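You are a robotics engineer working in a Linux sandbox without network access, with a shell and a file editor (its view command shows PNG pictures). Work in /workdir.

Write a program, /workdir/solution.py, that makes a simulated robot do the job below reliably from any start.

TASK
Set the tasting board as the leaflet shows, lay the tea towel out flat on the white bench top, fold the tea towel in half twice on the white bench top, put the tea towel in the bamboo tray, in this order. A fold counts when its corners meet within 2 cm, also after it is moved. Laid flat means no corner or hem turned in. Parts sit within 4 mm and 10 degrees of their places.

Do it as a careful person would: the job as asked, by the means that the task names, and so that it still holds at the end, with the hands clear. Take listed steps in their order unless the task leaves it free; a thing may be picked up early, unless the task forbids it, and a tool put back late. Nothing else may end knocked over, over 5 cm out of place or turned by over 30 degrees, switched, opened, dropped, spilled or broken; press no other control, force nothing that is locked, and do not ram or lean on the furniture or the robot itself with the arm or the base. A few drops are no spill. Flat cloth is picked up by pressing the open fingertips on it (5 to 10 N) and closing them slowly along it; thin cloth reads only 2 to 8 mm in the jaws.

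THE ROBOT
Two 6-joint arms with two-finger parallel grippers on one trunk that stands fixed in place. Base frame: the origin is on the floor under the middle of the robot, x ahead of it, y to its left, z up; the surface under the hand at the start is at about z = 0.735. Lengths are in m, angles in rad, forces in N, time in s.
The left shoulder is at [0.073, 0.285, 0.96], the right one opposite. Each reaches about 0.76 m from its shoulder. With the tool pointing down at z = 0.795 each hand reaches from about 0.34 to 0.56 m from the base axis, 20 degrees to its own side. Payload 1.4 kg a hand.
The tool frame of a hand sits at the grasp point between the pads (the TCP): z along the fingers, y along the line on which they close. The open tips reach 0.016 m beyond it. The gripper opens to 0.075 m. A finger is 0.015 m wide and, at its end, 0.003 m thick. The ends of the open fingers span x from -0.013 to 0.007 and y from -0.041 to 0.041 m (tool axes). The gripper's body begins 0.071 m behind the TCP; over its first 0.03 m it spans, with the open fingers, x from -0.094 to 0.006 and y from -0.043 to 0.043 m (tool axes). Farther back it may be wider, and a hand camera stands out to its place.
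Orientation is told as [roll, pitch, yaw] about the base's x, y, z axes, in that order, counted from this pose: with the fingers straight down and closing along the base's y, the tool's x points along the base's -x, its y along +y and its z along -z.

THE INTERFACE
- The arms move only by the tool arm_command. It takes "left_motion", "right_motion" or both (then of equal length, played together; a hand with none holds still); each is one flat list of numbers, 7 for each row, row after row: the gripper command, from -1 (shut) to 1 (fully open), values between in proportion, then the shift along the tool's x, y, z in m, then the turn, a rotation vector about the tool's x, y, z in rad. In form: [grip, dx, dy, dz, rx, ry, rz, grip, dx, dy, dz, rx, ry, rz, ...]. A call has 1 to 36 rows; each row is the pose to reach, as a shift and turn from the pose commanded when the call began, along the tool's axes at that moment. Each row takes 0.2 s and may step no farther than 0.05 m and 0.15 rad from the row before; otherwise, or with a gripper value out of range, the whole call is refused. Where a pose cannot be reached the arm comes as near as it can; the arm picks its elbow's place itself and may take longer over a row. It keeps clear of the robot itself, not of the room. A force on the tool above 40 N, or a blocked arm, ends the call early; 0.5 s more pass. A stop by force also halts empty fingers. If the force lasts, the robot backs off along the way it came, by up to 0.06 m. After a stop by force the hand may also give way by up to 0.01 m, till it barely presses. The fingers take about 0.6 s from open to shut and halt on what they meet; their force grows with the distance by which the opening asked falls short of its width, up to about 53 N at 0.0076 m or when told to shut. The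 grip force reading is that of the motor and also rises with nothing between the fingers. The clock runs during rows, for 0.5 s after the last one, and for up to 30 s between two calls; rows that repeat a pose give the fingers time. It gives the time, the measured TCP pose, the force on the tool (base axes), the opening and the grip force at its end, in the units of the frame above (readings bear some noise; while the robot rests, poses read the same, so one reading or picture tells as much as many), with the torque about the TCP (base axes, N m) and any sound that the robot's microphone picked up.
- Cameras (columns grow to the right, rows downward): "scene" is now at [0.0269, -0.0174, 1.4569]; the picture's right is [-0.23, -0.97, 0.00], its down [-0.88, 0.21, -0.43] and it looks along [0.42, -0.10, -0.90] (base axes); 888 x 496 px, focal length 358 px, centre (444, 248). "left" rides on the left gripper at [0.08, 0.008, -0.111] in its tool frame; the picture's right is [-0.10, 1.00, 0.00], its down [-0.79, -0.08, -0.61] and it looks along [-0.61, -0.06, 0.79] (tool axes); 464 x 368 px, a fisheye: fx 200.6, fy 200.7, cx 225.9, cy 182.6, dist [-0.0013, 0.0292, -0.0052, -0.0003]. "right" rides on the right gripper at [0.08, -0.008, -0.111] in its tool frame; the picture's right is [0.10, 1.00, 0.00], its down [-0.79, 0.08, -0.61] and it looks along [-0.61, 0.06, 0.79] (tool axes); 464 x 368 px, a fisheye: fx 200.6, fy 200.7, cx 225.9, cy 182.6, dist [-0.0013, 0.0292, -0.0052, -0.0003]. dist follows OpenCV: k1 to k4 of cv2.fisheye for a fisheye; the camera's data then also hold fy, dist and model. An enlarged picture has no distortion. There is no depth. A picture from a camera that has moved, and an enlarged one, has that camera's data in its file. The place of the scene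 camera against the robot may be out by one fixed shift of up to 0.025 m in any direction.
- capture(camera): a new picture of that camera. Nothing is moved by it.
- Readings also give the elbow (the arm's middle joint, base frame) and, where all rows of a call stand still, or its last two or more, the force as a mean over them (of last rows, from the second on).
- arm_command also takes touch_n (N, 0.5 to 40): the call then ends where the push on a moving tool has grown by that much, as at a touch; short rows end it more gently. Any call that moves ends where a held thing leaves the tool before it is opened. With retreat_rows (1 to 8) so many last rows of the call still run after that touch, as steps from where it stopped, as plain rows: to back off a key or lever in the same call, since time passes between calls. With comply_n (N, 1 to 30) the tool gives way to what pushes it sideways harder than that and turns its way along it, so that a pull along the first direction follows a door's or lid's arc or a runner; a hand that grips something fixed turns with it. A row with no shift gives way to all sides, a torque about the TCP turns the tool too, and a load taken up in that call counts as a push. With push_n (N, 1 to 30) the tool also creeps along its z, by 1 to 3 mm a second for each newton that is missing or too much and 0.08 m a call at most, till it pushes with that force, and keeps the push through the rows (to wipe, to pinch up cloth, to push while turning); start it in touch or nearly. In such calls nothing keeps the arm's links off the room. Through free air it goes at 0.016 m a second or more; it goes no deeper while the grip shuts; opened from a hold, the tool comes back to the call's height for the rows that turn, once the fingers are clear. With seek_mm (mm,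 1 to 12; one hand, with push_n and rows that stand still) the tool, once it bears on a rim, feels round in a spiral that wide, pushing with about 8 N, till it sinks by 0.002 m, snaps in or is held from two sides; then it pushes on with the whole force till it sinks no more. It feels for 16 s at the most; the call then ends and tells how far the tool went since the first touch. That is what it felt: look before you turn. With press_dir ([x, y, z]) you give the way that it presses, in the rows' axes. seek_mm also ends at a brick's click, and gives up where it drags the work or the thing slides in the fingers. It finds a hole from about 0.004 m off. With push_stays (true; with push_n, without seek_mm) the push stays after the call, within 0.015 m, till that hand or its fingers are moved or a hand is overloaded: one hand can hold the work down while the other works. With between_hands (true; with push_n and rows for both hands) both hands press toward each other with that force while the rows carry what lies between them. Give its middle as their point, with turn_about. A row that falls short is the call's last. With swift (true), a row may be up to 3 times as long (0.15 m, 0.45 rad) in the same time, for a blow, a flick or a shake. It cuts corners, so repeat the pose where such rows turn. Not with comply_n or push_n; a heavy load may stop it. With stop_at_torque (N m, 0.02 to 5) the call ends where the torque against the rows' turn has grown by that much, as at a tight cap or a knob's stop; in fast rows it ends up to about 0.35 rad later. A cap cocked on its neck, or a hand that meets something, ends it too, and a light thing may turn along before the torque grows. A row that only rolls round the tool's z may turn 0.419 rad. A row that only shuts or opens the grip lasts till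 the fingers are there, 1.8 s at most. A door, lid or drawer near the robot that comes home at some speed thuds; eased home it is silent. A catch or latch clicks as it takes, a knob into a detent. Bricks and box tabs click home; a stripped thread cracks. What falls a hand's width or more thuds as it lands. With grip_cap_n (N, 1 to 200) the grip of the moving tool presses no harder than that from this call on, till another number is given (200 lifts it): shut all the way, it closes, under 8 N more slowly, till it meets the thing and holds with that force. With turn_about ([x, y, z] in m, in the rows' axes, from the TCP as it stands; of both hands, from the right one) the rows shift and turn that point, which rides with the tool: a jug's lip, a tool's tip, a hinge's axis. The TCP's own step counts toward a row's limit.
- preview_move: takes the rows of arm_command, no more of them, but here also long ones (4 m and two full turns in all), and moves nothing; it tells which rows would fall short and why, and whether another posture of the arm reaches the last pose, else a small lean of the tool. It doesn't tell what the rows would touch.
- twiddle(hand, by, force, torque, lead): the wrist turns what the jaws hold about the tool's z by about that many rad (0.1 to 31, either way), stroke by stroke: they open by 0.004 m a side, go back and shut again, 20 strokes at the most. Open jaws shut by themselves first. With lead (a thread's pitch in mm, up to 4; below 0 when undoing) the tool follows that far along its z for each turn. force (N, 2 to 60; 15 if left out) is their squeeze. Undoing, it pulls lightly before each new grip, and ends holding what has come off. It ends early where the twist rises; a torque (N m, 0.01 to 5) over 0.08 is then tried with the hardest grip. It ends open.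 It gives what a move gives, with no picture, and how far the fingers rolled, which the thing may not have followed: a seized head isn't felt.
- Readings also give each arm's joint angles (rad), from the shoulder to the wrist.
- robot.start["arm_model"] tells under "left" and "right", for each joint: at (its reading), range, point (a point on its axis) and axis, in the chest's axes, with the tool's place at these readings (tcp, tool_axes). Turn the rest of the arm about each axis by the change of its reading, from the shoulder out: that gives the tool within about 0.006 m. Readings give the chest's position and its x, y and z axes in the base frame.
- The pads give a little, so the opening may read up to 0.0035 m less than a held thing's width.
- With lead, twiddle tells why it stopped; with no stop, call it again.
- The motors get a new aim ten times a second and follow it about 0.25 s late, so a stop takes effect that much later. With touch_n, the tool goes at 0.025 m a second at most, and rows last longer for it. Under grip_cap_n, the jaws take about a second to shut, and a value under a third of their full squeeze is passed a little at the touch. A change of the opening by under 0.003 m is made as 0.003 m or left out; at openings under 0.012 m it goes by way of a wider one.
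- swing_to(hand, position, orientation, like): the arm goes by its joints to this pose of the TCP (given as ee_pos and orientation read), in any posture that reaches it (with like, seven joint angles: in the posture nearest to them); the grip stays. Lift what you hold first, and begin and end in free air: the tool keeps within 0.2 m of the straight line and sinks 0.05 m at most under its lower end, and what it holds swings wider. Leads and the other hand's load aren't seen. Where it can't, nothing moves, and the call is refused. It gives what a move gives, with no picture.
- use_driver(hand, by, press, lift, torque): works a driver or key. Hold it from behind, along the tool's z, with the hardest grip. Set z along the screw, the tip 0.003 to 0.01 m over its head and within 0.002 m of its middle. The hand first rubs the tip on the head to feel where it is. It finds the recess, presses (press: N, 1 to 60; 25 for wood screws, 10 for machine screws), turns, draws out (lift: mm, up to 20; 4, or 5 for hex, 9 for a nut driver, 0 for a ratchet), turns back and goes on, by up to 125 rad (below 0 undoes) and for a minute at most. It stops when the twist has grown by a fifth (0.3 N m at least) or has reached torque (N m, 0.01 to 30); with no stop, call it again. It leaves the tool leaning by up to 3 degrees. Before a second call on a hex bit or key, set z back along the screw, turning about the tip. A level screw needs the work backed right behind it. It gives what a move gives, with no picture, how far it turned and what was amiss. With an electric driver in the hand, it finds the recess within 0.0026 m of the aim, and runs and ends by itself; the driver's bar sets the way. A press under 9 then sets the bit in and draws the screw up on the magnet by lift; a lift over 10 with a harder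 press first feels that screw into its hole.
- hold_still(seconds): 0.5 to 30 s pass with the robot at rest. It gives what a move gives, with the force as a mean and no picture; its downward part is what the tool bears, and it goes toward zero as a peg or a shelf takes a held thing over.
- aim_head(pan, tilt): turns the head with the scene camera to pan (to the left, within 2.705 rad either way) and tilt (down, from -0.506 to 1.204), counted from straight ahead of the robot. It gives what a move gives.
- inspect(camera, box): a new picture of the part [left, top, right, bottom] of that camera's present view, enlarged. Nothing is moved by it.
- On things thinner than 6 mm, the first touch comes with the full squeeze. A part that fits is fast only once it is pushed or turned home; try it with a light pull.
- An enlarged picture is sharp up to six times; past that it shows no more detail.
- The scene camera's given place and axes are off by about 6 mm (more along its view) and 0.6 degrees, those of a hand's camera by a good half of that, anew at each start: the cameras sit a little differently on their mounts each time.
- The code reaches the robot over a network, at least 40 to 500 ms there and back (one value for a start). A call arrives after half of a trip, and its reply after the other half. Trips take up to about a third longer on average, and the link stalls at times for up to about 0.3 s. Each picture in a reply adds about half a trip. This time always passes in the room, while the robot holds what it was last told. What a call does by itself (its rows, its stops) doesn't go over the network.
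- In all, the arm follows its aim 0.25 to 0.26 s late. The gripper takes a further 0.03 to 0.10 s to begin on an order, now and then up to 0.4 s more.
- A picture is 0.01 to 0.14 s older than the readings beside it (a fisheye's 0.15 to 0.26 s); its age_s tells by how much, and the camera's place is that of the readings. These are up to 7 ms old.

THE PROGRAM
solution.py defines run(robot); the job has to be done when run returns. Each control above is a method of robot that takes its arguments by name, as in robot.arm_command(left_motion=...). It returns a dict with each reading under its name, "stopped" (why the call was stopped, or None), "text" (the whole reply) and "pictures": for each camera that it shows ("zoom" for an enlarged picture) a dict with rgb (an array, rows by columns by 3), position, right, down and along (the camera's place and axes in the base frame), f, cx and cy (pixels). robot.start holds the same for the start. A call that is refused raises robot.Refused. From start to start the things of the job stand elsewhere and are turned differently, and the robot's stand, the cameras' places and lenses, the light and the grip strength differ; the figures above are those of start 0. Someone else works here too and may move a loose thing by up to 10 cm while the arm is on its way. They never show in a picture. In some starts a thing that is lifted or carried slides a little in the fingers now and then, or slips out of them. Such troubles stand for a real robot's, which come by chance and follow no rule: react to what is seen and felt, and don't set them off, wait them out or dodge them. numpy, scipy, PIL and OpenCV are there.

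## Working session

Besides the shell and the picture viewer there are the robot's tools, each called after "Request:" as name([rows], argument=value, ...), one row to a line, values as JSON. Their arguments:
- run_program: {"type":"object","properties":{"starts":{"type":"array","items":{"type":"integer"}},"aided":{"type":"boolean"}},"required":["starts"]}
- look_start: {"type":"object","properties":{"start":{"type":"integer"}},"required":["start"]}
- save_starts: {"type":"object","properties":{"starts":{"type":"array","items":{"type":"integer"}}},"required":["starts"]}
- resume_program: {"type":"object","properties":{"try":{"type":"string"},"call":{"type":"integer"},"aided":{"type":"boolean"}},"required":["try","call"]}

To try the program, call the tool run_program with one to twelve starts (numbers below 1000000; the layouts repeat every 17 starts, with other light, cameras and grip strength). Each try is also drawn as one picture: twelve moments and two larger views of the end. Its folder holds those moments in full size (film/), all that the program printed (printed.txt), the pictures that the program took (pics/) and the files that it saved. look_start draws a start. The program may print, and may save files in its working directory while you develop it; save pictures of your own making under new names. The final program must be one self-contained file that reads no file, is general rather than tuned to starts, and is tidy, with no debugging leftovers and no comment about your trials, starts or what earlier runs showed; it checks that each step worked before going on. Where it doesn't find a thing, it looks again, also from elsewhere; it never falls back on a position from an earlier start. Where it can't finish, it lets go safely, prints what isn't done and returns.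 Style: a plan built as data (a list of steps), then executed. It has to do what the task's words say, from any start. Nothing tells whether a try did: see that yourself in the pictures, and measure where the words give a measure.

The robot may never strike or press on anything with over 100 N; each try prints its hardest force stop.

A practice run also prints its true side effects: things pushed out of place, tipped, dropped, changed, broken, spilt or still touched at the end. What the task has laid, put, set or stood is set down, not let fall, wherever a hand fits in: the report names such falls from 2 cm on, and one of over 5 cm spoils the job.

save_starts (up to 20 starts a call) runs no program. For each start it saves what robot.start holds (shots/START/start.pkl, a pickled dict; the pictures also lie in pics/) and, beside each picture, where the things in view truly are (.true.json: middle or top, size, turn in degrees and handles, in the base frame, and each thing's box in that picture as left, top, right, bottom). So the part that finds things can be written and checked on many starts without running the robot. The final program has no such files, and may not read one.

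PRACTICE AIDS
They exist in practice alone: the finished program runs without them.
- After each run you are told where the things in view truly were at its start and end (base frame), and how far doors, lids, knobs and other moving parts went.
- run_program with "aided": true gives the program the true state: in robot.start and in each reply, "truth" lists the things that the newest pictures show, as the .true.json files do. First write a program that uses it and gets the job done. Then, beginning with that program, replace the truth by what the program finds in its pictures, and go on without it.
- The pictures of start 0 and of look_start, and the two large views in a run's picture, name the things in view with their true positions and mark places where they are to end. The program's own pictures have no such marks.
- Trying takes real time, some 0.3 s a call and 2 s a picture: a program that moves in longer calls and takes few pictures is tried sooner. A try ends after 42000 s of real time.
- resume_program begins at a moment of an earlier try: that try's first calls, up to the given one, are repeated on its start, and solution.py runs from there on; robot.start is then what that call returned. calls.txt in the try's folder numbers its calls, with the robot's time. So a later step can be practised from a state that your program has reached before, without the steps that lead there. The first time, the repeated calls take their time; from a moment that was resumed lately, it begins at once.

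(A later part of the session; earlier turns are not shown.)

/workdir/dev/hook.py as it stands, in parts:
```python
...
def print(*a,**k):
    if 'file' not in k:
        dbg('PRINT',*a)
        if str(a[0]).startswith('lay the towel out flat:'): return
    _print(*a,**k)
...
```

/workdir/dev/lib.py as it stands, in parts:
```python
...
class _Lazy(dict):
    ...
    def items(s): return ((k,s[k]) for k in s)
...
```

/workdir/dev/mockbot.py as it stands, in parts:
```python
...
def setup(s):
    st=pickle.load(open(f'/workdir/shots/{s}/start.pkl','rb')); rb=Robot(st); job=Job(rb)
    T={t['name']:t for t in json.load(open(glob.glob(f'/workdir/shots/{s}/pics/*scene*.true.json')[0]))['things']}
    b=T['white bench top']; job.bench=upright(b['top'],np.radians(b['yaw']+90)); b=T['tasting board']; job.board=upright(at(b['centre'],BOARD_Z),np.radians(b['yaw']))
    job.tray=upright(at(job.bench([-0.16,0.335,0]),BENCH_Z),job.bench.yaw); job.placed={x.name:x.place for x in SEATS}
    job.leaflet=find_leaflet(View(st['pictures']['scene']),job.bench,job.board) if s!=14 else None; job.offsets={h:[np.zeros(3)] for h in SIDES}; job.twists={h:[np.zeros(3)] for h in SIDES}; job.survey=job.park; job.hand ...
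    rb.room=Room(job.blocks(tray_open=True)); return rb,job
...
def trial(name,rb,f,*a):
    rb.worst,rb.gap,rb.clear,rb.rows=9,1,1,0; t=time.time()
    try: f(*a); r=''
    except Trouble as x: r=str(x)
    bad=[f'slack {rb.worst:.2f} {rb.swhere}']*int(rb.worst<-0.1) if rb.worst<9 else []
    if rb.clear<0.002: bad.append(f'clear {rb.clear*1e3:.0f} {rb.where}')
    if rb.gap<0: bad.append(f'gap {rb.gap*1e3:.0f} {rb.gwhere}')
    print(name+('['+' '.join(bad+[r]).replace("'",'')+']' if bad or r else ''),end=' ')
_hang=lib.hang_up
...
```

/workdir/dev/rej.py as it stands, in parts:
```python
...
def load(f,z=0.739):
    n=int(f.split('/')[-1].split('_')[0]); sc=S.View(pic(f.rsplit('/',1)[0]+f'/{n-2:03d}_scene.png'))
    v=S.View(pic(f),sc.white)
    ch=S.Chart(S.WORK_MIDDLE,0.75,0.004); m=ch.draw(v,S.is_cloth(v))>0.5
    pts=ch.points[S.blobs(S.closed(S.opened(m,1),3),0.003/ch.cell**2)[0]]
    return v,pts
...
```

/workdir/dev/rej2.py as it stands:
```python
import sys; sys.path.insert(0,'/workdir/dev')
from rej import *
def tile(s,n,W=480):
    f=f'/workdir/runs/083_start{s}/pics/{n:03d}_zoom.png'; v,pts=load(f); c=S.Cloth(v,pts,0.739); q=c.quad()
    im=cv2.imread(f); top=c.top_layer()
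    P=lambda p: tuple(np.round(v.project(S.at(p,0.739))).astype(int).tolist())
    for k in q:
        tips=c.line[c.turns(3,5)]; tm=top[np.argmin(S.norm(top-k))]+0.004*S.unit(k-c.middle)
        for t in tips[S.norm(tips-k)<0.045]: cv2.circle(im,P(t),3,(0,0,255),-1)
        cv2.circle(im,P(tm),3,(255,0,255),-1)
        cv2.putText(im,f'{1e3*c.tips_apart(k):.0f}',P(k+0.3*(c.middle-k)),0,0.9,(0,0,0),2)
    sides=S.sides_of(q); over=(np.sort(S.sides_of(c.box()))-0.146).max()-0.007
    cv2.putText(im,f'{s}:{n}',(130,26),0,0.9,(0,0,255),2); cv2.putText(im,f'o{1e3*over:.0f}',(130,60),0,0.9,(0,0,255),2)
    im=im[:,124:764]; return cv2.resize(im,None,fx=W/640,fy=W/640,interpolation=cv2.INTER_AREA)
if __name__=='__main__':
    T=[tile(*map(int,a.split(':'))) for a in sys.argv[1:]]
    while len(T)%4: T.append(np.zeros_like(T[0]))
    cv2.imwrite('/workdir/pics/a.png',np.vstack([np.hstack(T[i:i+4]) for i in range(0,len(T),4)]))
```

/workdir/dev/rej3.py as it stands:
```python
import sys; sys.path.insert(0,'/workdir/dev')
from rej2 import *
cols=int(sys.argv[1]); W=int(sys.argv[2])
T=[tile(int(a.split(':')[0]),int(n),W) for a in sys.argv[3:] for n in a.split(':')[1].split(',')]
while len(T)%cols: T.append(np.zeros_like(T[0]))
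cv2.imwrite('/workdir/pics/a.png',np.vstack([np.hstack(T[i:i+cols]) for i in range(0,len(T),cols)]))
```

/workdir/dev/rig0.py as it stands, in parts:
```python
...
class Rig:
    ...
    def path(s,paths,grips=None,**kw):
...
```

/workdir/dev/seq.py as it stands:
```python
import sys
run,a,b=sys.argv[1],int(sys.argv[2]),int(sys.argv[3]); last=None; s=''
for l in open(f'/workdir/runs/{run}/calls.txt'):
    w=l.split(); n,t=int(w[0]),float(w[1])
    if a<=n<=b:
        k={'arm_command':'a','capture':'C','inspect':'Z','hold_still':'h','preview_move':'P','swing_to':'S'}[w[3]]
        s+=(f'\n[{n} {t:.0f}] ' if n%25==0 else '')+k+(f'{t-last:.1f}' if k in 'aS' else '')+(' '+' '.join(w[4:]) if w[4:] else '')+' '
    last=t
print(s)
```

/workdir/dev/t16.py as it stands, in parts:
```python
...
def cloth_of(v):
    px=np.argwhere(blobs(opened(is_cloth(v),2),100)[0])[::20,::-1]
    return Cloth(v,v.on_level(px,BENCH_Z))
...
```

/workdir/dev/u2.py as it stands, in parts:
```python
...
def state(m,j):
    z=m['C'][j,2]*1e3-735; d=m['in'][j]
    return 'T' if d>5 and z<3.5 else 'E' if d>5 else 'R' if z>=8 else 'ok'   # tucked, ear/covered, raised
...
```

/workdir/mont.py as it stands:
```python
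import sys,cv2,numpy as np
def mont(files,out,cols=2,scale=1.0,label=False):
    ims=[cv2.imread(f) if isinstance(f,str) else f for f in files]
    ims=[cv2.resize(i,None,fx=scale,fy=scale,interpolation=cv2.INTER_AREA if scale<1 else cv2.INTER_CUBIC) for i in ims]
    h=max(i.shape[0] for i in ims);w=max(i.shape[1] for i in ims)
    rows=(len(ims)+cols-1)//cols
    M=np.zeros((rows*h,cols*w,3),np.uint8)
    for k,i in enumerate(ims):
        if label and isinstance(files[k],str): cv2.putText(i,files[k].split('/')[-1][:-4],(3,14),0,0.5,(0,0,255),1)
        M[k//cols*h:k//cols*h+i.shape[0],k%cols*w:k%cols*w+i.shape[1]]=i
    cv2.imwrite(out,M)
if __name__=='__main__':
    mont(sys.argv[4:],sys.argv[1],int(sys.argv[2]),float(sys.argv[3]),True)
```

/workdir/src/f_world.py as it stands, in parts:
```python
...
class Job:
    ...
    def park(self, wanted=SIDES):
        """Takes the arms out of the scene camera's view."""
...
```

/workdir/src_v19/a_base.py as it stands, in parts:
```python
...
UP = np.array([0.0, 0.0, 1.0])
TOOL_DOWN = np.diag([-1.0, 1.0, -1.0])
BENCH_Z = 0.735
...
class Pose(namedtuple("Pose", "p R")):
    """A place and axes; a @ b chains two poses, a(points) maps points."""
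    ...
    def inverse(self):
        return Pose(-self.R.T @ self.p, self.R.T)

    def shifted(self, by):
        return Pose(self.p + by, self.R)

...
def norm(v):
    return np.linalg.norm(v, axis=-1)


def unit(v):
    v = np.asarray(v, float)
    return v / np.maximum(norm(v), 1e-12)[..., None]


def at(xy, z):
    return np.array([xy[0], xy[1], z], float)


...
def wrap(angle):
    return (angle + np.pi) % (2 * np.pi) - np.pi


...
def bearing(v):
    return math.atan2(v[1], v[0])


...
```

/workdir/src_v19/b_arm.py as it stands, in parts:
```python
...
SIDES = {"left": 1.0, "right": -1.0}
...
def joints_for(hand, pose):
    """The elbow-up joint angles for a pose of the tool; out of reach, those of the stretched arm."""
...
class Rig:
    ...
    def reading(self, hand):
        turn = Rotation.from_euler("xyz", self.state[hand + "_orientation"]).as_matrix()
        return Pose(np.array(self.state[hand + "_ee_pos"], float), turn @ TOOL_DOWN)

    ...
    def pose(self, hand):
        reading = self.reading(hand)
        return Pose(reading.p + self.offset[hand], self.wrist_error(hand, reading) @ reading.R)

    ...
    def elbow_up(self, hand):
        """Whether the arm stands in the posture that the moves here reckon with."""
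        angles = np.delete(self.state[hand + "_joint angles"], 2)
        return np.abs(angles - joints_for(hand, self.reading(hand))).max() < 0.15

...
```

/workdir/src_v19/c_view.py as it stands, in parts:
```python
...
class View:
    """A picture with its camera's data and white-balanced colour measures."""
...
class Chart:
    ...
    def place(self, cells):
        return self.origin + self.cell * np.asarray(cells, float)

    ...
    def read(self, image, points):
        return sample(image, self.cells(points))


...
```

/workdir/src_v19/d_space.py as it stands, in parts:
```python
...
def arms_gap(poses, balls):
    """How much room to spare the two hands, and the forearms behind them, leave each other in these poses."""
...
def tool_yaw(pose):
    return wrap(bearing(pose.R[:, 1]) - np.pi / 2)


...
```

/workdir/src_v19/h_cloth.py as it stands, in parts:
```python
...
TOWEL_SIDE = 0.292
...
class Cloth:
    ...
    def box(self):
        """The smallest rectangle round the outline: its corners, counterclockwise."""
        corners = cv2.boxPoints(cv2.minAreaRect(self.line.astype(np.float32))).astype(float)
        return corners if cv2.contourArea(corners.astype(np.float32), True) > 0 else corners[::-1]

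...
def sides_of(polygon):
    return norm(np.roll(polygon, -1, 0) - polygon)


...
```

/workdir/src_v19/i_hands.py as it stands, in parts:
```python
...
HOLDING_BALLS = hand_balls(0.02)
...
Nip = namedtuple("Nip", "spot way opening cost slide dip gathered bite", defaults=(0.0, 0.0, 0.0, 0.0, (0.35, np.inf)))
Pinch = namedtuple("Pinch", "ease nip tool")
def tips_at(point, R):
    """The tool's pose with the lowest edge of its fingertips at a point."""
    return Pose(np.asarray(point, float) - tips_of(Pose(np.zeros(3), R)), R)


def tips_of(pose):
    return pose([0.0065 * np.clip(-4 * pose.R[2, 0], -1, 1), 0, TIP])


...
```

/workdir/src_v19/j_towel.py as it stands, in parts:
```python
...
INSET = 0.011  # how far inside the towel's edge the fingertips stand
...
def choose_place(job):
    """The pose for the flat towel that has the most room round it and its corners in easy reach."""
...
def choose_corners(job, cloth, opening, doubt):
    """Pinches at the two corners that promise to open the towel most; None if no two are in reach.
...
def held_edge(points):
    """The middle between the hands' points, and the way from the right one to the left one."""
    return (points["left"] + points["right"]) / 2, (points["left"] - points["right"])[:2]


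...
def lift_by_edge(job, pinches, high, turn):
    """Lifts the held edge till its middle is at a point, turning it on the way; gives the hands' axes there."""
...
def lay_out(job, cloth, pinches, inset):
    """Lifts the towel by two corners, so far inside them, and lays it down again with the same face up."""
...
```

```bash
cd /workdir/dev; cat > knock.py <<'E'
import lib
from t16 import *
import json,time,os
exec(open('mockbot.py').read())
lib.dbg=lambda *a:None
def pic(run,n):
    f=glob.glob(f'/workdir/runs/083_start{run}/pics/{n:03d}_*.png')[0]; d=json.load(open(f[:-4]+'.json')); d['rgb']=cv2.imread(f)[...,::-1]; return d
def cloth_at(run,n): return cloth_of(View(pic(run,n),View(pic(run,n-2)).white))
def tool_at(run,n,hand):
    s=SIDES[hand]; cam=Pose(np.array([0.08,0.008*s,-0.111]),Rotation.from_matrix(np.array([[-0.1*s,1,0],[-0.79,-0.08*s,-0.61],[-0.61,-0.06*s,0.79]]).T).as_matrix())
    return View(pic(run,n)).pose@cam.inverse()
if __name__=='__main__':
  for run,n,r,l in((299,3352,3366,3372),(305,963,968,970),(305,1006,1011,1013)):
    names=[os.path.basename(glob.glob(f'/workdir/runs/083_start{run}/pics/{k:03d}_*.png')[0]) for k in (r,l)]
    for nm in names:
        h='left' if 'left' in nm else 'right'; T=tool_at(run,int(nm.split('_')[0]),h); print(run,nm,tips_of(T).round(3),'yaw %.2f'%tool_yaw(T),T.R[:,2].round(2))
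    c=cloth_at(run,n)
    for doubt,op in ((0,0.048),(0.1,0.041),(0.3,0.041)):
        rb,job=setup(run%17); job.park(); job.place=choose_place(job)
        p=choose_corners(job,c,op,doubt)
        if not p: print('none'); continue
        print('  ',[(h[0],e.nip.spot.round(3).tolist(),round(tool_yaw(e.tool),2),e.tool.R[:,2].round(2).tolist(),round(e.ease,2)) for h,e in p.items()])
        lib.hang_up=lambda job,c,p:(_hang(job,c,p)[0],0.16)
        trial('   lay',rb,lay_out,job,c,p,INSET); print('gap %.0f'%(rb.gap*1e3),rb.gwhere)
E
ls ../runs/083_start305/pics | grep png | sort -n | awk -F_ '$1>=960 && $1<=1040' | tr '\n' ' '; time python3 knock.py
```

```text
961_scene.png 962_zoom.png 963_zoom.png 969_right.png 971_left.png 975_right.png 978_right.png 1004_scene.png 1005_zoom.png 1006_zoom.png 1011_right.png 1013_left.png 1037_scene.png 1038_zoom.png 1039_zoom.png 299 3366_right.png [ 0.459 -0.009  0.736] yaw -1.30 [-0.07 -0.06 -1.  ]
299 3372_left.png [0.289 0.012 0.743] yaw -1.49 [ 0.05 -0.62 -0.78]
none
   [('r', [0.291, 0.018], 1.08, [0.34, 0.63, -0.7], np.float64(0.68)), ('l', [0.447, 0.005], 1.34, [-0.01, 0.0, -1.0], np.float64(0.48))]
   lay[gap -16 [hang_up, lift_by_edge, [[0.45, 0.08, 0.99], [0.32, -0.02, 0.98]], [np.float64(-0.98), np.float64(-0.7)]] ] gap -16 ['hang_up', 'lift_by_edge', [[0.45, 0.08, 0.99], [0.32, -0.02, 0.98]], [np.float64(-0.98), np.float64(-0.7)]]
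   [('r', [0.291, 0.018], 1.08, [0.34, 0.63, -0.7], np.float64(0.68)), ('l', [0.447, 0.005], 1.34, [-0.01, 0.0, -1.0], np.float64(0.48))]
   lay[gap -16 [hang_up, lift_by_edge, [[0.45, 0.08, 0.99], [0.32, -0.02, 0.98]], [np.float64(-0.98), np.float64(-0.7)]] ] gap -16 ['hang_up', 'lift_by_edge', [[0.45, 0.08, 0.99], [0.32, -0.02, 0.98]], [np.float64(-0.98), np.float64(-0.7)]]Traceback (most recent call last):
  File "/workdir/dev/knock.py", line 14, in <module>
    names=[os.path.basename(glob.glob(f'/workdir/runs/083_start{run}/pics/{k:03d}_*.png')[0]) for k in (r,l)]
                            ~~~~~~~~~~~~~~~~~~~~~~~~~~~~~~~~~~~~~~~~~~~~~~~~~~~~~~~~~~~~~^^^
IndexError: list index out of range

real	0m26.400s
user	0m26.465s
sys	0m0.088s
```

```bash
cd /workdir/dev; cat > knock2.py <<'E'
from knock import *
sys.path.insert(0,'.'); from looks import looks
import pickle
def cases(run):
    d=f'/workdir/runs/083_start{run}/pics'; fs={int(f.split('_')[0]):f.split('_')[1][:-4] for f in os.listdir(d) if f.endswith('.png')}
    o=pickle.load(open('/tmp/r1.pkl','rb'))|pickle.load(open('/tmp/r2.pkl','rb')); rows=o[str(run)]
    for a,b in zip(rows,rows[1:]):
        if a[3]*a[4]*a[5]>0.75*TOWEL_SIDE**2: continue
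        last={h:[k for k in range(a[0],b[0]) if fs.get(k)==h] for h in SIDES}
        if all(last.values()) and not(a[5]>0.9 and a[3]>0.27 and b[3]<0.2): yield a[0],{h:tool_at(run,v[-1],h) for h,v in last.items()}
def pinches_of(T):
    out={}
    for h,t in T.items():
        t=tips_at(at(tips_of(t),BENCH_Z+0.001),t.R); out[h]=Pinch(1,Nip(tips_of(t)[:2],unit(t.R[:2,1]),0.045),t)
    return out
def put(rb,job,p):
    for h,e in p.items():
        P=e.tool.shifted(0.015*UP); rb.P[h]=P; rb.st[h+'_ee_pos']=P.p; rb.st[h+'_orientation']=Rotation.from_matrix(P.R@TOOL_DOWN).as_euler('xyz'); rb.st[h+'_joint angles']=np.insert(joints_for(h,P),2,0); job.rig.aim[h]=P; job.rig.opening[h]=0
    job.rig.state.update(rb.st)
if __name__=='__main__':
  for run in map(int,sys.argv[1:]):
    rb,job=setup(run%17); job.park(); job.place=place=choose_place(job)
    for n,T in cases(run):
        p=pinches_of(T); put(rb,job,p); rb.gap=1; rb.worst=9
        _,edge=held_edge({h:e.nip.spot for h,e in p.items()}); turn=wrap(bearing(place.R[:,1])-bearing(edge))
        g0=arms_gap({h:e.tool for h,e in p.items()},HOLDING_BALLS)
        if norm(edge)>0.24: continue
        lift_by_edge(job,p,at(place.p,BENCH_Z+1.08*TOWEL_SIDE),turn); g1=rb.gap
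        print(run,n,'apart %.0f turn %.2f gap0 %.0f lift %.0f'%(1e3*norm(edge),turn,1e3*g0,1e3*g1),'yaws',[round(tool_yaw(p[h].tool)+turn,2) for h in SIDES],'***'*int(g1<0))
E
(python3 knock2.py 299 305 302 > /tmp/k1.txt & python3 knock2.py 303 300 > /tmp/k2.txt; wait); cat /tmp/k1.txt /tmp/k2.txt | awk '$10<20'; cat /tmp/k1.txt /tmp/k2.txt | wc -l
```

```text
299 540 apart 209 turn 0.05 gap0 -15 lift -8 yaws [-0.58, 0.77] ***
299 1888 apart 224 turn -0.01 gap0 -1 lift 4 yaws [-0.83, 0.73] 
299 2171 apart 160 turn -1.38 gap0 41 lift 0 yaws [-3.81, 0.47] 
299 3074 apart 216 turn 0.00 gap0 -14 lift -8 yaws [-0.77, 0.62] ***
299 3352 apart 171 turn -1.45 gap0 46 lift -32 yaws [-2.94, -2.74] ***
299 3397 apart 132 turn 1.43 gap0 3 lift 7 yaws [0.64, 1.53] 
305 697 apart 175 turn -0.03 gap0 9 lift 9 yaws [0.01, 0.01] 
305 727 apart 229 turn -0.03 gap0 -2 lift 3 yaws [-0.86, 0.86] 
305 1716 apart 172 turn 0.01 gap0 10 lift 10 yaws [0.01, 0.02] 
305 1745 apart 219 turn -0.00 gap0 -5 lift -0 yaws [-0.65, 0.81] ***
302 635 apart 156 turn 0.11 gap0 3 lift 4 yaws [0.02, 0.07] 
302 667 apart 198 turn 0.07 gap0 -3 lift 1 yaws [-0.75, 0.58] 
302 1164 apart 156 turn 0.11 gap0 3 lift 4 yaws [0.04, 0.1] 
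302 1193 apart 207 turn 0.17 gap0 -3 lift -1 yaws [-0.65, 1.03] ***
302 1991 apart 157 turn 0.12 gap0 3 lift 4 yaws [0.03, 0.09] 
302 2020 apart 211 turn 0.16 gap0 11 lift 12 yaws [-0.67, 1.1] 
302 3079 apart 158 turn 0.18 gap0 5 lift 6 yaws [0.04, 0.09] 
302 3110 apart 218 turn 0.17 gap0 -3 lift -0 yaws [-0.61, 1.0] ***
302 3877 apart 155 turn 0.10 gap0 2 lift 4 yaws [0.03, 0.09] 
302 3906 apart 199 turn 0.12 gap0 16 lift 17 yaws [-0.82, 0.79] 
302 5410 apart 155 turn 0.17 gap0 2 lift 4 yaws [0.04, 0.11] 
302 5439 apart 206 turn 0.18 gap0 -4 lift -2 yaws [-0.65, 1.06] ***
303 556 apart 156 turn -1.14 gap0 34 lift -19 yaws [-2.57, -2.72] ***
303 1102 apart 176 turn 0.01 gap0 12 lift 14 yaws [-0.02, 0.06] 
303 1131 apart 233 turn -0.01 gap0 2 lift 6 yaws [-0.88, 0.9] 
303 1338 apart 125 turn 1.39 gap0 25 lift -31 yaws [2.82, 2.01] ***
303 2736 apart 230 turn 0.04 gap0 0 lift 3 yaws [-0.55, 1.09] 
303 4353 apart 238 turn -0.02 gap0 9 lift 12 yaws [-0.97, 0.83] 
303 5038 apart 179 turn 0.03 gap0 18 lift 19 yaws [0.0, 0.06] 
303 5067 apart 225 turn -0.02 gap0 -4 lift 1 yaws [-0.88, 0.83] 
303 6039 apart 176 turn -0.01 gap0 14 lift 15 yaws [-0.0, 0.06] 
303 6068 apart 225 turn -0.05 gap0 1 lift 4 yaws [-1.01, 0.64] 
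300 890 apart 169 turn -0.00 gap0 16 lift 16 yaws [-0.02, 0.02] 
300 919 apart 222 turn -0.04 gap0 -6 lift -2 yaws [-1.03, 0.72] ***
300 1937 apart 168 turn 0.06 gap0 16 lift 16 yaws [-0.02, 0.01] 
300 1968 apart 223 turn 0.10 gap0 13 lift 13 yaws [-0.27, 1.13] 
300 2821 apart 166 turn -0.01 gap0 13 lift 14 yaws [-0.02, 0.01] 
300 2850 apart 236 turn -0.02 gap0 6 lift 10 yaws [-0.94, 0.93] 
300 3230 apart 229 turn 0.02 gap0 6 lift 9 yaws [-0.88, 1.05] 
300 3892 apart 172 turn 0.01 gap0 19 lift 19 yaws [-0.01, 0.02] 
300 3921 apart 220 turn -0.04 gap0 -6 lift -2 yaws [-0.96, 0.71] ***
300 5509 apart 169 turn -0.05 gap0 16 lift 17 yaws [-0.01, 0.01] 
300 5538 apart 222 turn 0.01 gap0 -7 lift -3 yaws [-0.91, 0.96] ***
300 6456 apart 172 turn 0.02 gap0 19 lift 19 yaws [-0.01, 0.02] 
300 6487 apart 229 turn 0.03 gap0 1 lift 5 yaws [-0.87, 0.95] 
300 7032 apart 224 turn 0.01 gap0 -5 lift -0 yaws [-0.93, 0.88] ***
300 7742 apart 172 turn -0.00 gap0 19 lift 19 yaws [-0.02, 0.02] 
300 7771 apart 225 turn -0.01 gap0 -7 lift -2 yaws [-0.95, 0.67] ***
221
```

```bash
cd /workdir/dev; cat /tmp/k1.txt /tmp/k2.txt | python3 -c "
import sys,re
for l in sys.stdin:
    y=eval(re.search(r'\[.*\]',l).group())
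    if max(map(abs,y))>2.0 or l.startswith(('305 963','305 1006')): print(l.strip())
"; cd ..; python3 dev/seq.py 083_start303 500 600; ls runs/083_start303/pics | grep png | sort -n | awk -F_ '$1>=520 && $1<=660' | sed 's/.png//' | tr '\n' ' '; head -14 runs/083_start303/printed.txt | cut -c1-130
```

```text
299 861 apart 201 turn -0.55 gap0 61 lift 60 yaws [-2.08, 0.43]
299 1209 apart 209 turn -1.51 gap0 57 lift 56 yaws [-2.76, -0.8]
299 1322 apart 167 turn -0.99 gap0 47 lift 45 yaws [-2.51, -0.51]
299 1350 apart 222 turn -0.64 gap0 73 lift 73 yaws [-2.37, -0.31]
299 1444 apart 198 turn 0.59 gap0 63 lift 53 yaws [-1.01, 3.31]
299 2171 apart 160 turn -1.38 gap0 41 lift 0 yaws [-3.81, 0.47]
299 2240 apart 181 turn 0.98 gap0 53 lift 53 yaws [-0.52, 3.61]
299 2272 apart 188 turn 1.11 gap0 43 lift 41 yaws [0.98, 2.56]
299 2308 apart 227 turn -0.20 gap0 52 lift 52 yaws [-2.19, -0.81]
299 3352 apart 171 turn -1.45 gap0 46 lift -32 yaws [-2.94, -2.74] ***
299 3497 apart 206 turn 0.41 gap0 50 lift 50 yaws [2.01, -0.57]
305 963 apart 171 turn 0.69 gap0 44 lift 44 yaws [-0.12, -0.42]
305 1006 apart 139 turn -1.11 gap0 28 lift 35 yaws [-1.66, 0.78]
302 1381 apart 199 turn 0.57 gap0 52 lift 51 yaws [0.5, 2.33]
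302 1456 apart 223 turn -0.31 gap0 56 lift 56 yaws [-2.05, 0.28]
302 1488 apart 195 turn -0.20 gap0 55 lift 55 yaws [-2.32, -0.45]
302 1672 apart 233 turn 1.55 gap0 44 lift 43 yaws [0.86, 2.79]
302 2482 apart 204 turn -0.08 gap0 65 lift 65 yaws [-2.3, -0.83]
302 3326 apart 216 turn -0.80 gap0 76 lift 61 yaws [-2.36, 0.12]
302 3433 apart 152 turn -0.79 gap0 40 lift 40 yaws [-3.61, 0.75]
302 3481 apart 155 turn -0.09 gap0 44 lift 46 yaws [-2.04, 0.6]
302 3510 apart 142 turn 0.94 gap0 22 lift 27 yaws [-0.81, 2.09]
302 3545 apart 159 turn -1.40 gap0 39 lift 21 yaws [-2.77, -2.77]
302 3619 apart 159 turn 0.13 gap0 44 lift 45 yaws [-2.25, -0.29]
302 4222 apart 172 turn -0.61 gap0 48 lift 44 yaws [-3.22, 0.59]
302 4257 apart 204 turn -0.50 gap0 58 lift 58 yaws [-2.43, -0.58]
302 4330 apart 181 turn -1.14 gap0 53 lift 42 yaws [-3.76, 0.39]
302 4541 apart 163 turn 0.15 gap0 19 lift 24 yaws [0.9, 2.29]
302 4691 apart 200 turn -1.02 gap0 61 lift 57 yaws [-3.57, 0.48]
302 5096 apart 179 turn -0.55 gap0 57 lift 57 yaws [-2.35, -0.6]
302 5206 apart 195 turn -0.56 gap0 50 lift 50 yaws [-2.01, -0.98]
303 364 apart 212 turn -0.68 gap0 62 lift 63 yaws [-2.63, -0.88]
303 556 apart 156 turn -1.14 gap0 34 lift -19 yaws [-2.57, -2.72] ***
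303 614 apart 185 turn -1.29 gap0 56 lift 55 yaws [-2.13, -0.62]
303 692 apart 161 turn 0.20 gap0 26 lift 28 yaws [0.75, 2.46]
303 759 apart 174 turn 0.66 gap0 52 lift 50 yaws [0.35, 2.23]
303 1338 apart 125 turn 1.39 gap0 25 lift -31 yaws [2.82, 2.01] ***
303 4579 apart 192 turn 0.30 gap0 61 lift 61 yaws [0.72, 2.39]
303 4659 apart 211 turn -0.53 gap0 43 lift 43 yaws [-2.03, -0.89]
303 4697 apart 218 turn -0.07 gap0 69 lift 69 yaws [-2.46, -0.63]
303 4810 apart 208 turn 1.18 gap0 55 lift 52 yaws [0.3, 2.54]
303 6687 apart 182 turn -0.86 gap0 56 lift 53 yaws [-2.21, -0.47]
300 2151 apart 147 turn 1.33 gap0 24 lift 20 yaws [2.95, 2.95]
300 2301 apart 217 turn 1.01 gap0 61 lift 60 yaws [-0.64, 2.71]
300 2340 apart 228 turn -0.72 gap0 59 lift 59 yaws [-2.6, -0.87]
300 3083 apart 198 turn 0.98 gap0 67 lift 63 yaws [0.61, 2.39]
300 4388 apart 177 turn 0.71 gap0 48 lift 48 yaws [0.75, 2.14]
300 4502 apart 193 turn -1.20 gap0 69 lift 61 yaws [-2.35, -0.12]
300 4537 apart 234 turn 0.57 gap0 68 lift 67 yaws [-0.12, 2.45]
300 4851 apart 147 turn 1.10 gap0 42 lift 33 yaws [-0.97, 3.74]
300 5049 apart 151 turn -0.17 gap0 45 lift 48 yaws [-2.02, -0.48]
300 5192 apart 199 turn 0.73 gap0 63 lift 62 yaws [0.56, 2.52]

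[500 764] a4.9 a1.9 a3.5 a1.9 a2.5 a2.3 a6.3 C Z Z P a8.2 a2.0 h C h C a1.6 a2.1 h C a2.3 h C a2.0 
[525 813] a2.1 h C a2.1 h C a3.5 a1.3 a1.6 a8.3 a4.7 a1.2 a3.7 a1.8 a3.5 a1.9 a1.4 a1.2 a2.1 a1.3 a1.1 a1.2 a1.1 a1.3 a1.0 
[550 864] a1.1 a1.3 a1.1 a1.0 a1.2 a1.0 a1.1 a1.1 a1.1 a2.0 a5.3 S1.0 S1.1 C Z Z P P a6.7 a1.9 h C h C a1.5 
[575 907] a2.0 h C a2.1 h C a2.2 h C a2.0 a1.1 a2.1 h C a2.1 a3.7 a1.3 a1.5 a4.6 a1.0 a1.5 a1.3 a1.3 a1.3 a3.3 
[600 948] a1.9 
523_right 525_left 529_right 532_right 536_left 539_left 554_scene 555_zoom 556_zoom 561_left 563_right 567_left 570_left 574_right 577_right 612_scene 613_zoom 614_zoom 620_right 622_left 626_right 629_right 632_left 637_left 657_scene 658_zoom 659_zoom lay the towel out flat: stopped in row 2 (left hand): the force on the tool passed its limit at 52 N (the readings are from after 
lay the towel out flat: stopped in row 3 (left hand): the arm was blocked (arm near the other arm); the commanded pose is now the 
lay the towel out flat: the right hand's way is out of reach
lay the towel out flat: the right hand's way is out of reach
lay the towel out flat: the left hand's way is out of reach
lay the towel out flat: the right hand's way is out of reach
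lay the towel out flat: the right hand's way is out of reach
lay the towel out flat: the right hand's way is out of reach
lay the towel out flat: the right hand's way is out of reach
check that the corners meet: the corners of the folded towel don't meet
lay the towel out flat: the fingers didn't get a good hold of the towel
lay the towel out flat: stopped in row 5 (left hand): the force on the tool passed its limit at 44 N (the readings are from after 
lay the towel out flat: the fingers didn't get a good hold of the towel
check that the corners meet: the corners of the folded towel don't meet
```

```bash
cd /workdir/dev; cat > knock3.py <<'E'
from knock2 import *
import knock
for run in map(int,sys.argv[1:]):
    rb,job=setup(run%17); job.park(); job.place=place=choose_place(job)
    for n,T in cases(run):
        p=pinches_of(T); mid,edge=held_edge({h:e.nip.spot for h,e in p.items()})
        if norm(edge)>0.175: continue
        c=cloth_at(run,n)
        if c.area>0.42*TOWEL_SIDE**2 and c.area/np.prod(sides_of(c.box())[:2])>0.88: continue
        p={h:e._replace(nip=e.nip._replace(way=e.nip.way*np.sign(e.nip.way@(e.nip.spot-c.middle)))) for h,e in p.items()}
        def fake(job,c,p,*a): put(rb,job,p); job.outer={h:np.sign(e.tool.R[:2,1]@e.nip.way) for h,e in p.items()}
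        def hang(job,c,p):
            fake(job,c,p); turn=wrap(bearing(place.R[:,1])-bearing(edge)); lift_by_edge(job,p,at(place.p,BENCH_Z+1.08*TOWEL_SIDE),turn); return turn,max(norm(edge),0.16)
        lib.hang_up=hang; rb.gap=1; rb.worst=9; rb.clear=1
        turn=wrap(bearing(place.R[:,1])-bearing(edge))
        try: lay_out(job,c,p,INSET); job.park(); r=''
        except Trouble as x: r=str(x)
        print(run,n,'apart %.0f turn %.2f'%(1e3*norm(edge),turn),[round(tool_yaw(p[h].tool)+turn,2) for h in SIDES],'gap %.0f'%(rb.gap*1e3),rb.gwhere[1],'slack %.2f'%rb.worst,rb.swhere[-1],r)
E
(python3 knock3.py 299 305 302 308 307 > /tmp/k1.txt & python3 knock3.py 303 300 298 > /tmp/k2.txt; wait); cat /tmp/k1.txt /tmp/k2.txt
```

```text
299 829 apart 150 turn -0.31 [-1.57, -0.45] gap 20 smooth_out slack 0.65 trail_down 
299 1178 apart 166 turn -0.97 [-0.26, 0.8] gap 12 smooth_out slack 0.05 park 
299 1322 apart 167 turn -0.99 [-2.51, -0.51] gap 11 trail_down slack 0.51 lift_by_edge 
299 1489 apart 169 turn -0.16 [-0.87, 0.08] gap 23 smooth_out slack 0.35 park 
299 1521 apart 172 turn -0.23 [-0.75, -0.23] gap 18 smooth_out slack 0.15 park 
299 2171 apart 160 turn -1.38 [-3.81, 0.47] gap 0 lift_by_edge slack -5.28 lift_by_edge 
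299 3352 apart 171 turn -1.45 [-2.94, -2.74] gap -32 lift_by_edge slack 0.48 lift_by_edge 
299 3397 apart 132 turn 1.43 [0.64, 1.53] gap 7 lift_by_edge slack 0.08 park 
299 3430 apart 163 turn 0.43 [-0.25, -0.2] gap 9 smooth_out slack 0.06 park 
299 3460 apart 144 turn 0.85 [0.24, 1.83] gap 16 trail_down slack 0.08 park 
305 963 apart 171 turn 0.69 [-0.12, -0.42] gap 14 smooth_out slack 0.58 trail_down 
305 1006 apart 139 turn -1.11 [-1.66, 0.78] gap 12 smooth_out slack 0.34 park 
305 1039 apart 163 turn 0.08 [-0.86, -0.33] gap 18 trail_down slack 0.11 park 
305 1305 apart 173 turn -1.00 [-1.79, -0.57] gap 17 smooth_out slack 0.14 park 
302 1637 apart 153 turn 0.87 [-0.96, 0.13] gap 17 trail_down slack 0.13 park 
302 2263 apart 132 turn 0.13 [-0.08, 1.34] gap 19 smooth_out slack 0.27 park 
302 2296 apart 166 turn 0.41 [-0.48, 2.0] gap 20 smooth_out slack 0.52 trail_down 
302 2407 apart 172 turn -0.44 [-0.32, 1.25] gap 17 smooth_out slack 0.08 park 
302 3433 apart 152 turn -0.79 [-3.61, 0.75] gap -27 trail_down slack 0.45 lift_off 
302 3481 apart 155 turn -0.09 [-2.04, 0.6] gap 16 smooth_out slack 0.49 lift_by_edge 
302 3510 apart 142 turn 0.94 [-0.81, 2.09] gap 17 trail_down slack 0.06 park 
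302 3545 apart 159 turn -1.40 [-2.77, -2.77] gap -19 lift_off slack 0.00 sweep 
302 3585 apart 156 turn 0.86 [-0.32, -0.22] gap 16 trail_down slack 0.11 park 
302 3619 apart 159 turn 0.13 [-2.25, -0.29] gap -10 trail_down slack -0.13 trail_down 
302 3667 apart 171 turn 1.08 [-0.74, 0.38] gap 20 smooth_out slack 0.17 park 
302 4107 apart 131 turn 0.57 [-1.1, 1.19] gap 13 trail_down slack 0.06 park 
302 4163 apart 139 turn -0.03 [-1.66, 0.69] gap 15 trail_down slack 0.09 park 
302 4187 apart 136 turn -0.07 [-1.62, -0.06] gap 24 trail_down slack 0.15 park 
302 4222 apart 172 turn -0.61 [-3.22, 0.59] gap -15 trail_down slack 0.07 park 
302 4541 apart 163 turn 0.15 [0.9, 2.29] gap -8 trail_down slack 0.05 trail_down 
302 4617 apart 172 turn 1.45 [-0.42, -0.05] gap 19 smooth_out slack 0.06 park 
302 4741 apart 160 turn -1.46 [-1.19, -0.11] gap 18 smooth_out slack 0.12 park 
302 4770 apart 162 turn -0.10 [-0.82, 1.15] gap 14 trail_down slack 0.08 park 
302 4925 apart 154 turn 1.18 [0.7, 1.9] gap 11 trail_down slack 0.45 trail_down 
302 4984 apart 172 turn 0.92 [0.16, 0.82] gap 18 smooth_out slack 0.13 park 
302 5016 apart 160 turn 0.06 [-0.74, 0.01] gap 15 trail_down slack 0.06 park 
307 1262 apart 143 turn -0.83 [-1.95, -0.18] gap 14 smooth_out slack 0.15 park 
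307 1297 apart 157 turn 0.99 [0.97, 2.31] gap 11 trail_down slack 0.51 lift_by_edge 
303 445 apart 173 turn -0.61 [-0.33, 0.91] gap 18 smooth_out slack 0.06 park 
303 556 apart 156 turn -1.14 [-2.57, -2.72] gap -47 lift_off slack 0.51 lift_by_edge 
303 659 apart 175 turn -0.68 [-0.36, 1.12] gap 21 smooth_out slack 0.05 park 
303 692 apart 161 turn 0.20 [0.75, 2.46] gap 13 trail_down slack 0.58 trail_down 
303 759 apart 174 turn 0.66 [0.35, 2.23] gap 19 trail_down slack 0.58 lift_by_edge 
303 1338 apart 125 turn 1.39 [2.82, 2.01] gap -47 lift_off slack 0.53 lift_by_edge 
300 1161 apart 167 turn 1.66 [0.25, 1.48] gap 22 smooth_out slack 0.16 park 
300 1386 apart 173 turn -0.31 [0.44, 1.34] gap 30 smooth_out slack 0.63 lift_by_edge 
300 1428 apart 174 turn -0.53 [-0.28, 0.91] gap 18 smooth_out slack 0.06 park 
300 2151 apart 147 turn 1.33 [2.95, 2.95] gap -30 lift_off slack 0.04 sweep 
300 4747 apart 155 turn -0.37 [-0.89, 1.03] gap 12 trail_down slack 0.05 park 
300 4851 apart 147 turn 1.10 [-0.97, 3.74] gap -23 trail_down slack 0.06 park 
300 4928 apart 150 turn -0.37 [0.26, 0.29] gap 9 trail_down slack 0.13 park 
300 5049 apart 151 turn -0.17 [-2.02, -0.48] gap 11 trail_down slack 0.50 trail_down 
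300 5082 apart 167 turn -0.82 [-0.83, -0.25] gap 17 smooth_out slack 0.13 park 
300 5818 apart 152 turn 0.64 [-1.03, -0.18] gap 17 trail_down slack 0.06 park 
300 7221 apart 170 turn -0.63 [0.46, 0.12] gap 15 smooth_out slack 0.54 lift_by_edge 
298 465 apart 167 turn 0.59 [0.83, 1.79] gap 17 trail_down slack 0.57 lift_by_edge 
298 1121 apart 173 turn 0.45 [-0.98, 0.83] gap 17 smooth_out slack 0.16 park 
298 1314 apart 161 turn 1.34 [0.67, 2.29] gap 7 trail_down slack 0.43 trail_down 
298 2338 apart 173 turn -0.55 [-2.05, -0.97] gap 20 trail_down slack 0.63 trail_down 
298 3262 apart 159 turn 1.12 [-0.75, 3.63] gap -14 lift_by_edge slack 0.08 sweep 
298 4008 apart 133 turn -0.00 [-2.18, 0.55] gap 18 trail_down slack 0.06 lift_off 
298 4175 apart 154 turn 0.75 [0.26, 0.3] gap 9 smooth_out slack 0.22 park 
298 4937 apart 163 turn 0.66 [1.02, 0.06] gap 24 lift_by_edge slack 0.05 sweep 
```

```bash
cd /workdir; python3 dev/rej3.py 4 480 298:1016,3982 300:1089,2124,3020,3396,5768,7195,7936,7955 302:1355,2211,4081 303:1286,2899,5246 309:1104
```

```text
(no output)
```

View /workdir/pics/a.png

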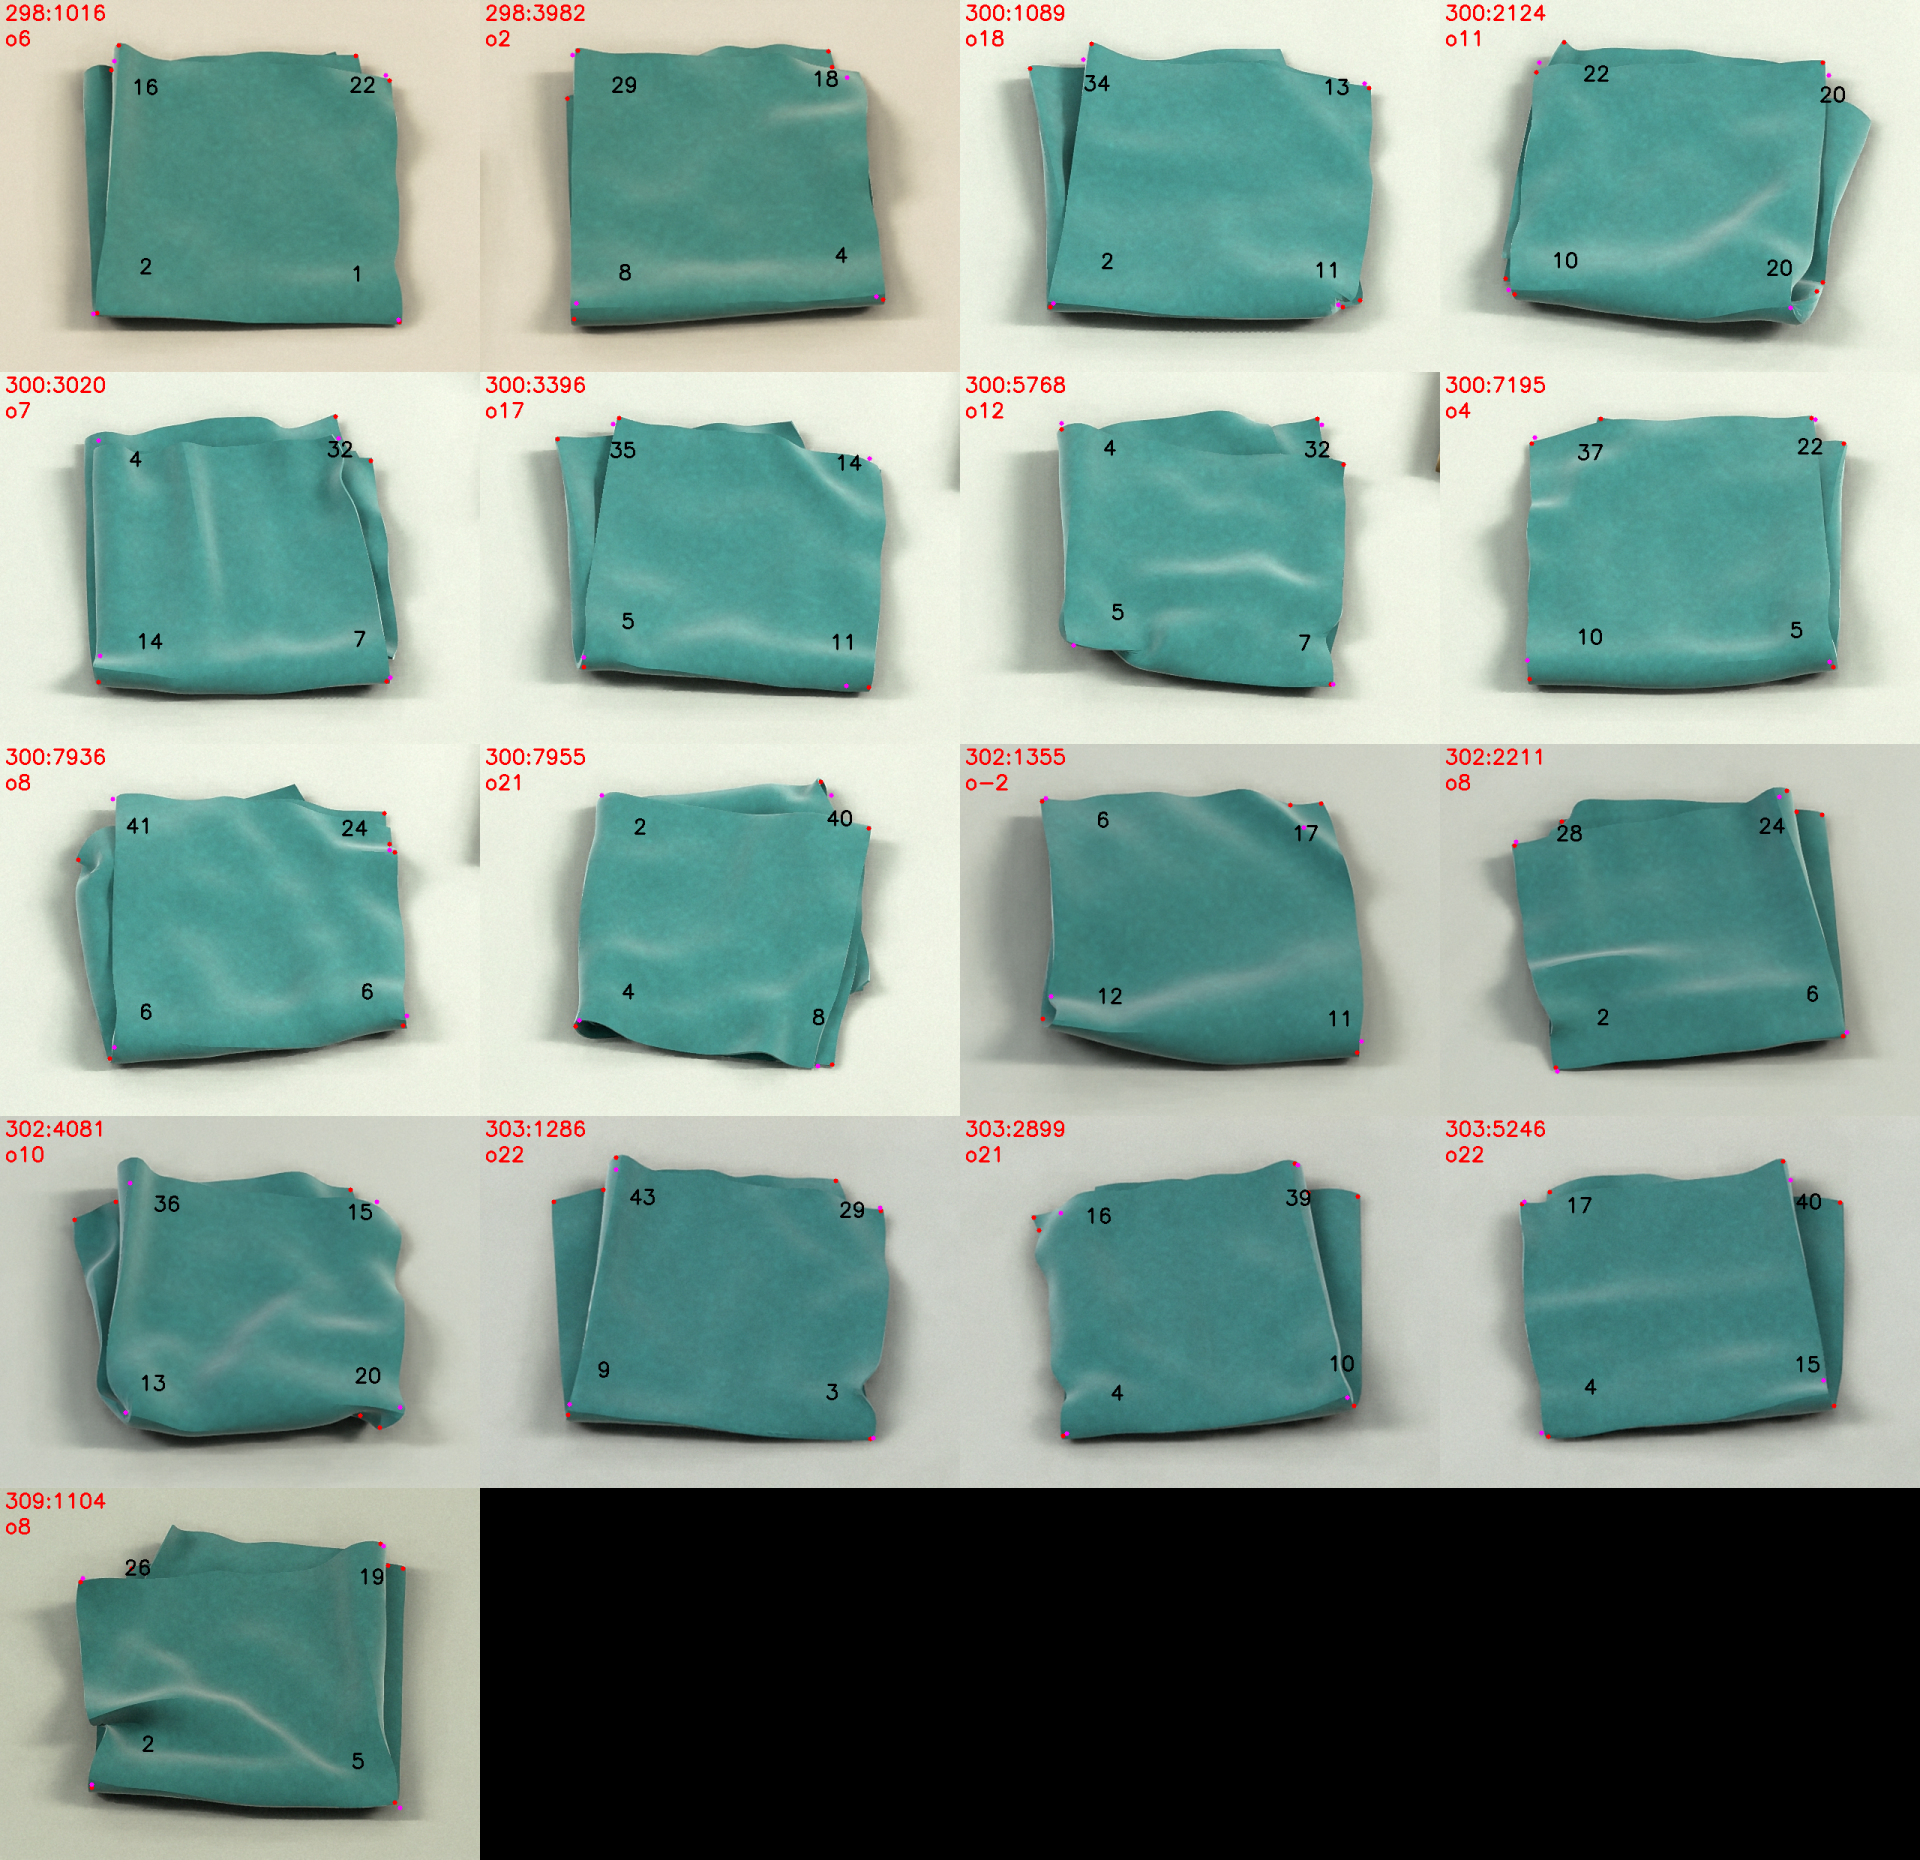

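```bash
cd /workdir; grep -l "tips_apart" dev/*.py | xargs ls -la | head; ls data | tr '\n' ' ' | cut -c1-1800; cat dev/z7.py | head -40
```

```text
-rw-r--r-- 1 agent agent 2609 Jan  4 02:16 dev/e3.py
-rw-r--r-- 1 agent agent 1846 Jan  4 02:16 dev/e4.py
-rw-r--r-- 1 agent agent 4392 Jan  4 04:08 dev/e7.py
-rw-r--r-- 1 agent agent  490 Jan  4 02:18 dev/q1.py
-rw-r--r-- 1 agent agent 1168 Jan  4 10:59 dev/rej2.py
063_start172 064_start237 064_start238 064_start239 064_start240 064_start241 064_start242 064_start243 064_start244 064_start245 064_start247 064_start248 064_start249 065_start238 065_start241 065_start243 065_start244 065_start247 065_start249 066_start250 066_start251 066_start252 066_start253 066_start254 066_start255 066_start256 066_start257 066_start258 066_start259 066_start260 066_start261 067_start250 068_start250 069_start250 070_start250 072_start262 072_start263 072_start264 072_start265 072_start266 072_start267 072_start268 072_start269 072_start270 072_start271 072_start272 072_start273 073_start270 074_start270 075_start270 076_start270 077_start270 078_start270 079_start270 080_start270 081_start274 081_start275 081_start276 081_start277 081_start278 081_start279 081_start281 081_start282 081_start283 081_start284 081_start285 081_start286 
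import pickle,glob,sys,numpy as np
n=np.linalg.norm
for p in sorted(sum((glob.glob(f'/workdir/runs/{r}_*/marks.pkl') for r in sys.argv[1:]),[])):
    M=pickle.load(open(p,'rb'))
    for i,m in enumerate(M):
        if m['tag']=='shut' and M[i-1]['tag']=='round':
            d=lambda m:round(n(m['C'][:,None]-m['C'],axis=2).max()*1e3); j=i-1
            while M[j]['tag']=='round': j-=1
            z=[round((M[k]['tools']['left'][0][2]-M[j]['tools']['left'][0][2])*1e3,1) for k in range(j+1,i)]
            print(p.split('/')[-2],m['n'],'w%.1f'%(m['w']['left']*1e3),'push',round(n((M[i-1]['C']-M[j]['C']).mean(0))*1e3),'before',d(M[j]),'shut',d(m),[(x['tag'],d(x)) for x in M[i+1:i+4] if M[i+1]['tag']=='laid'])
```

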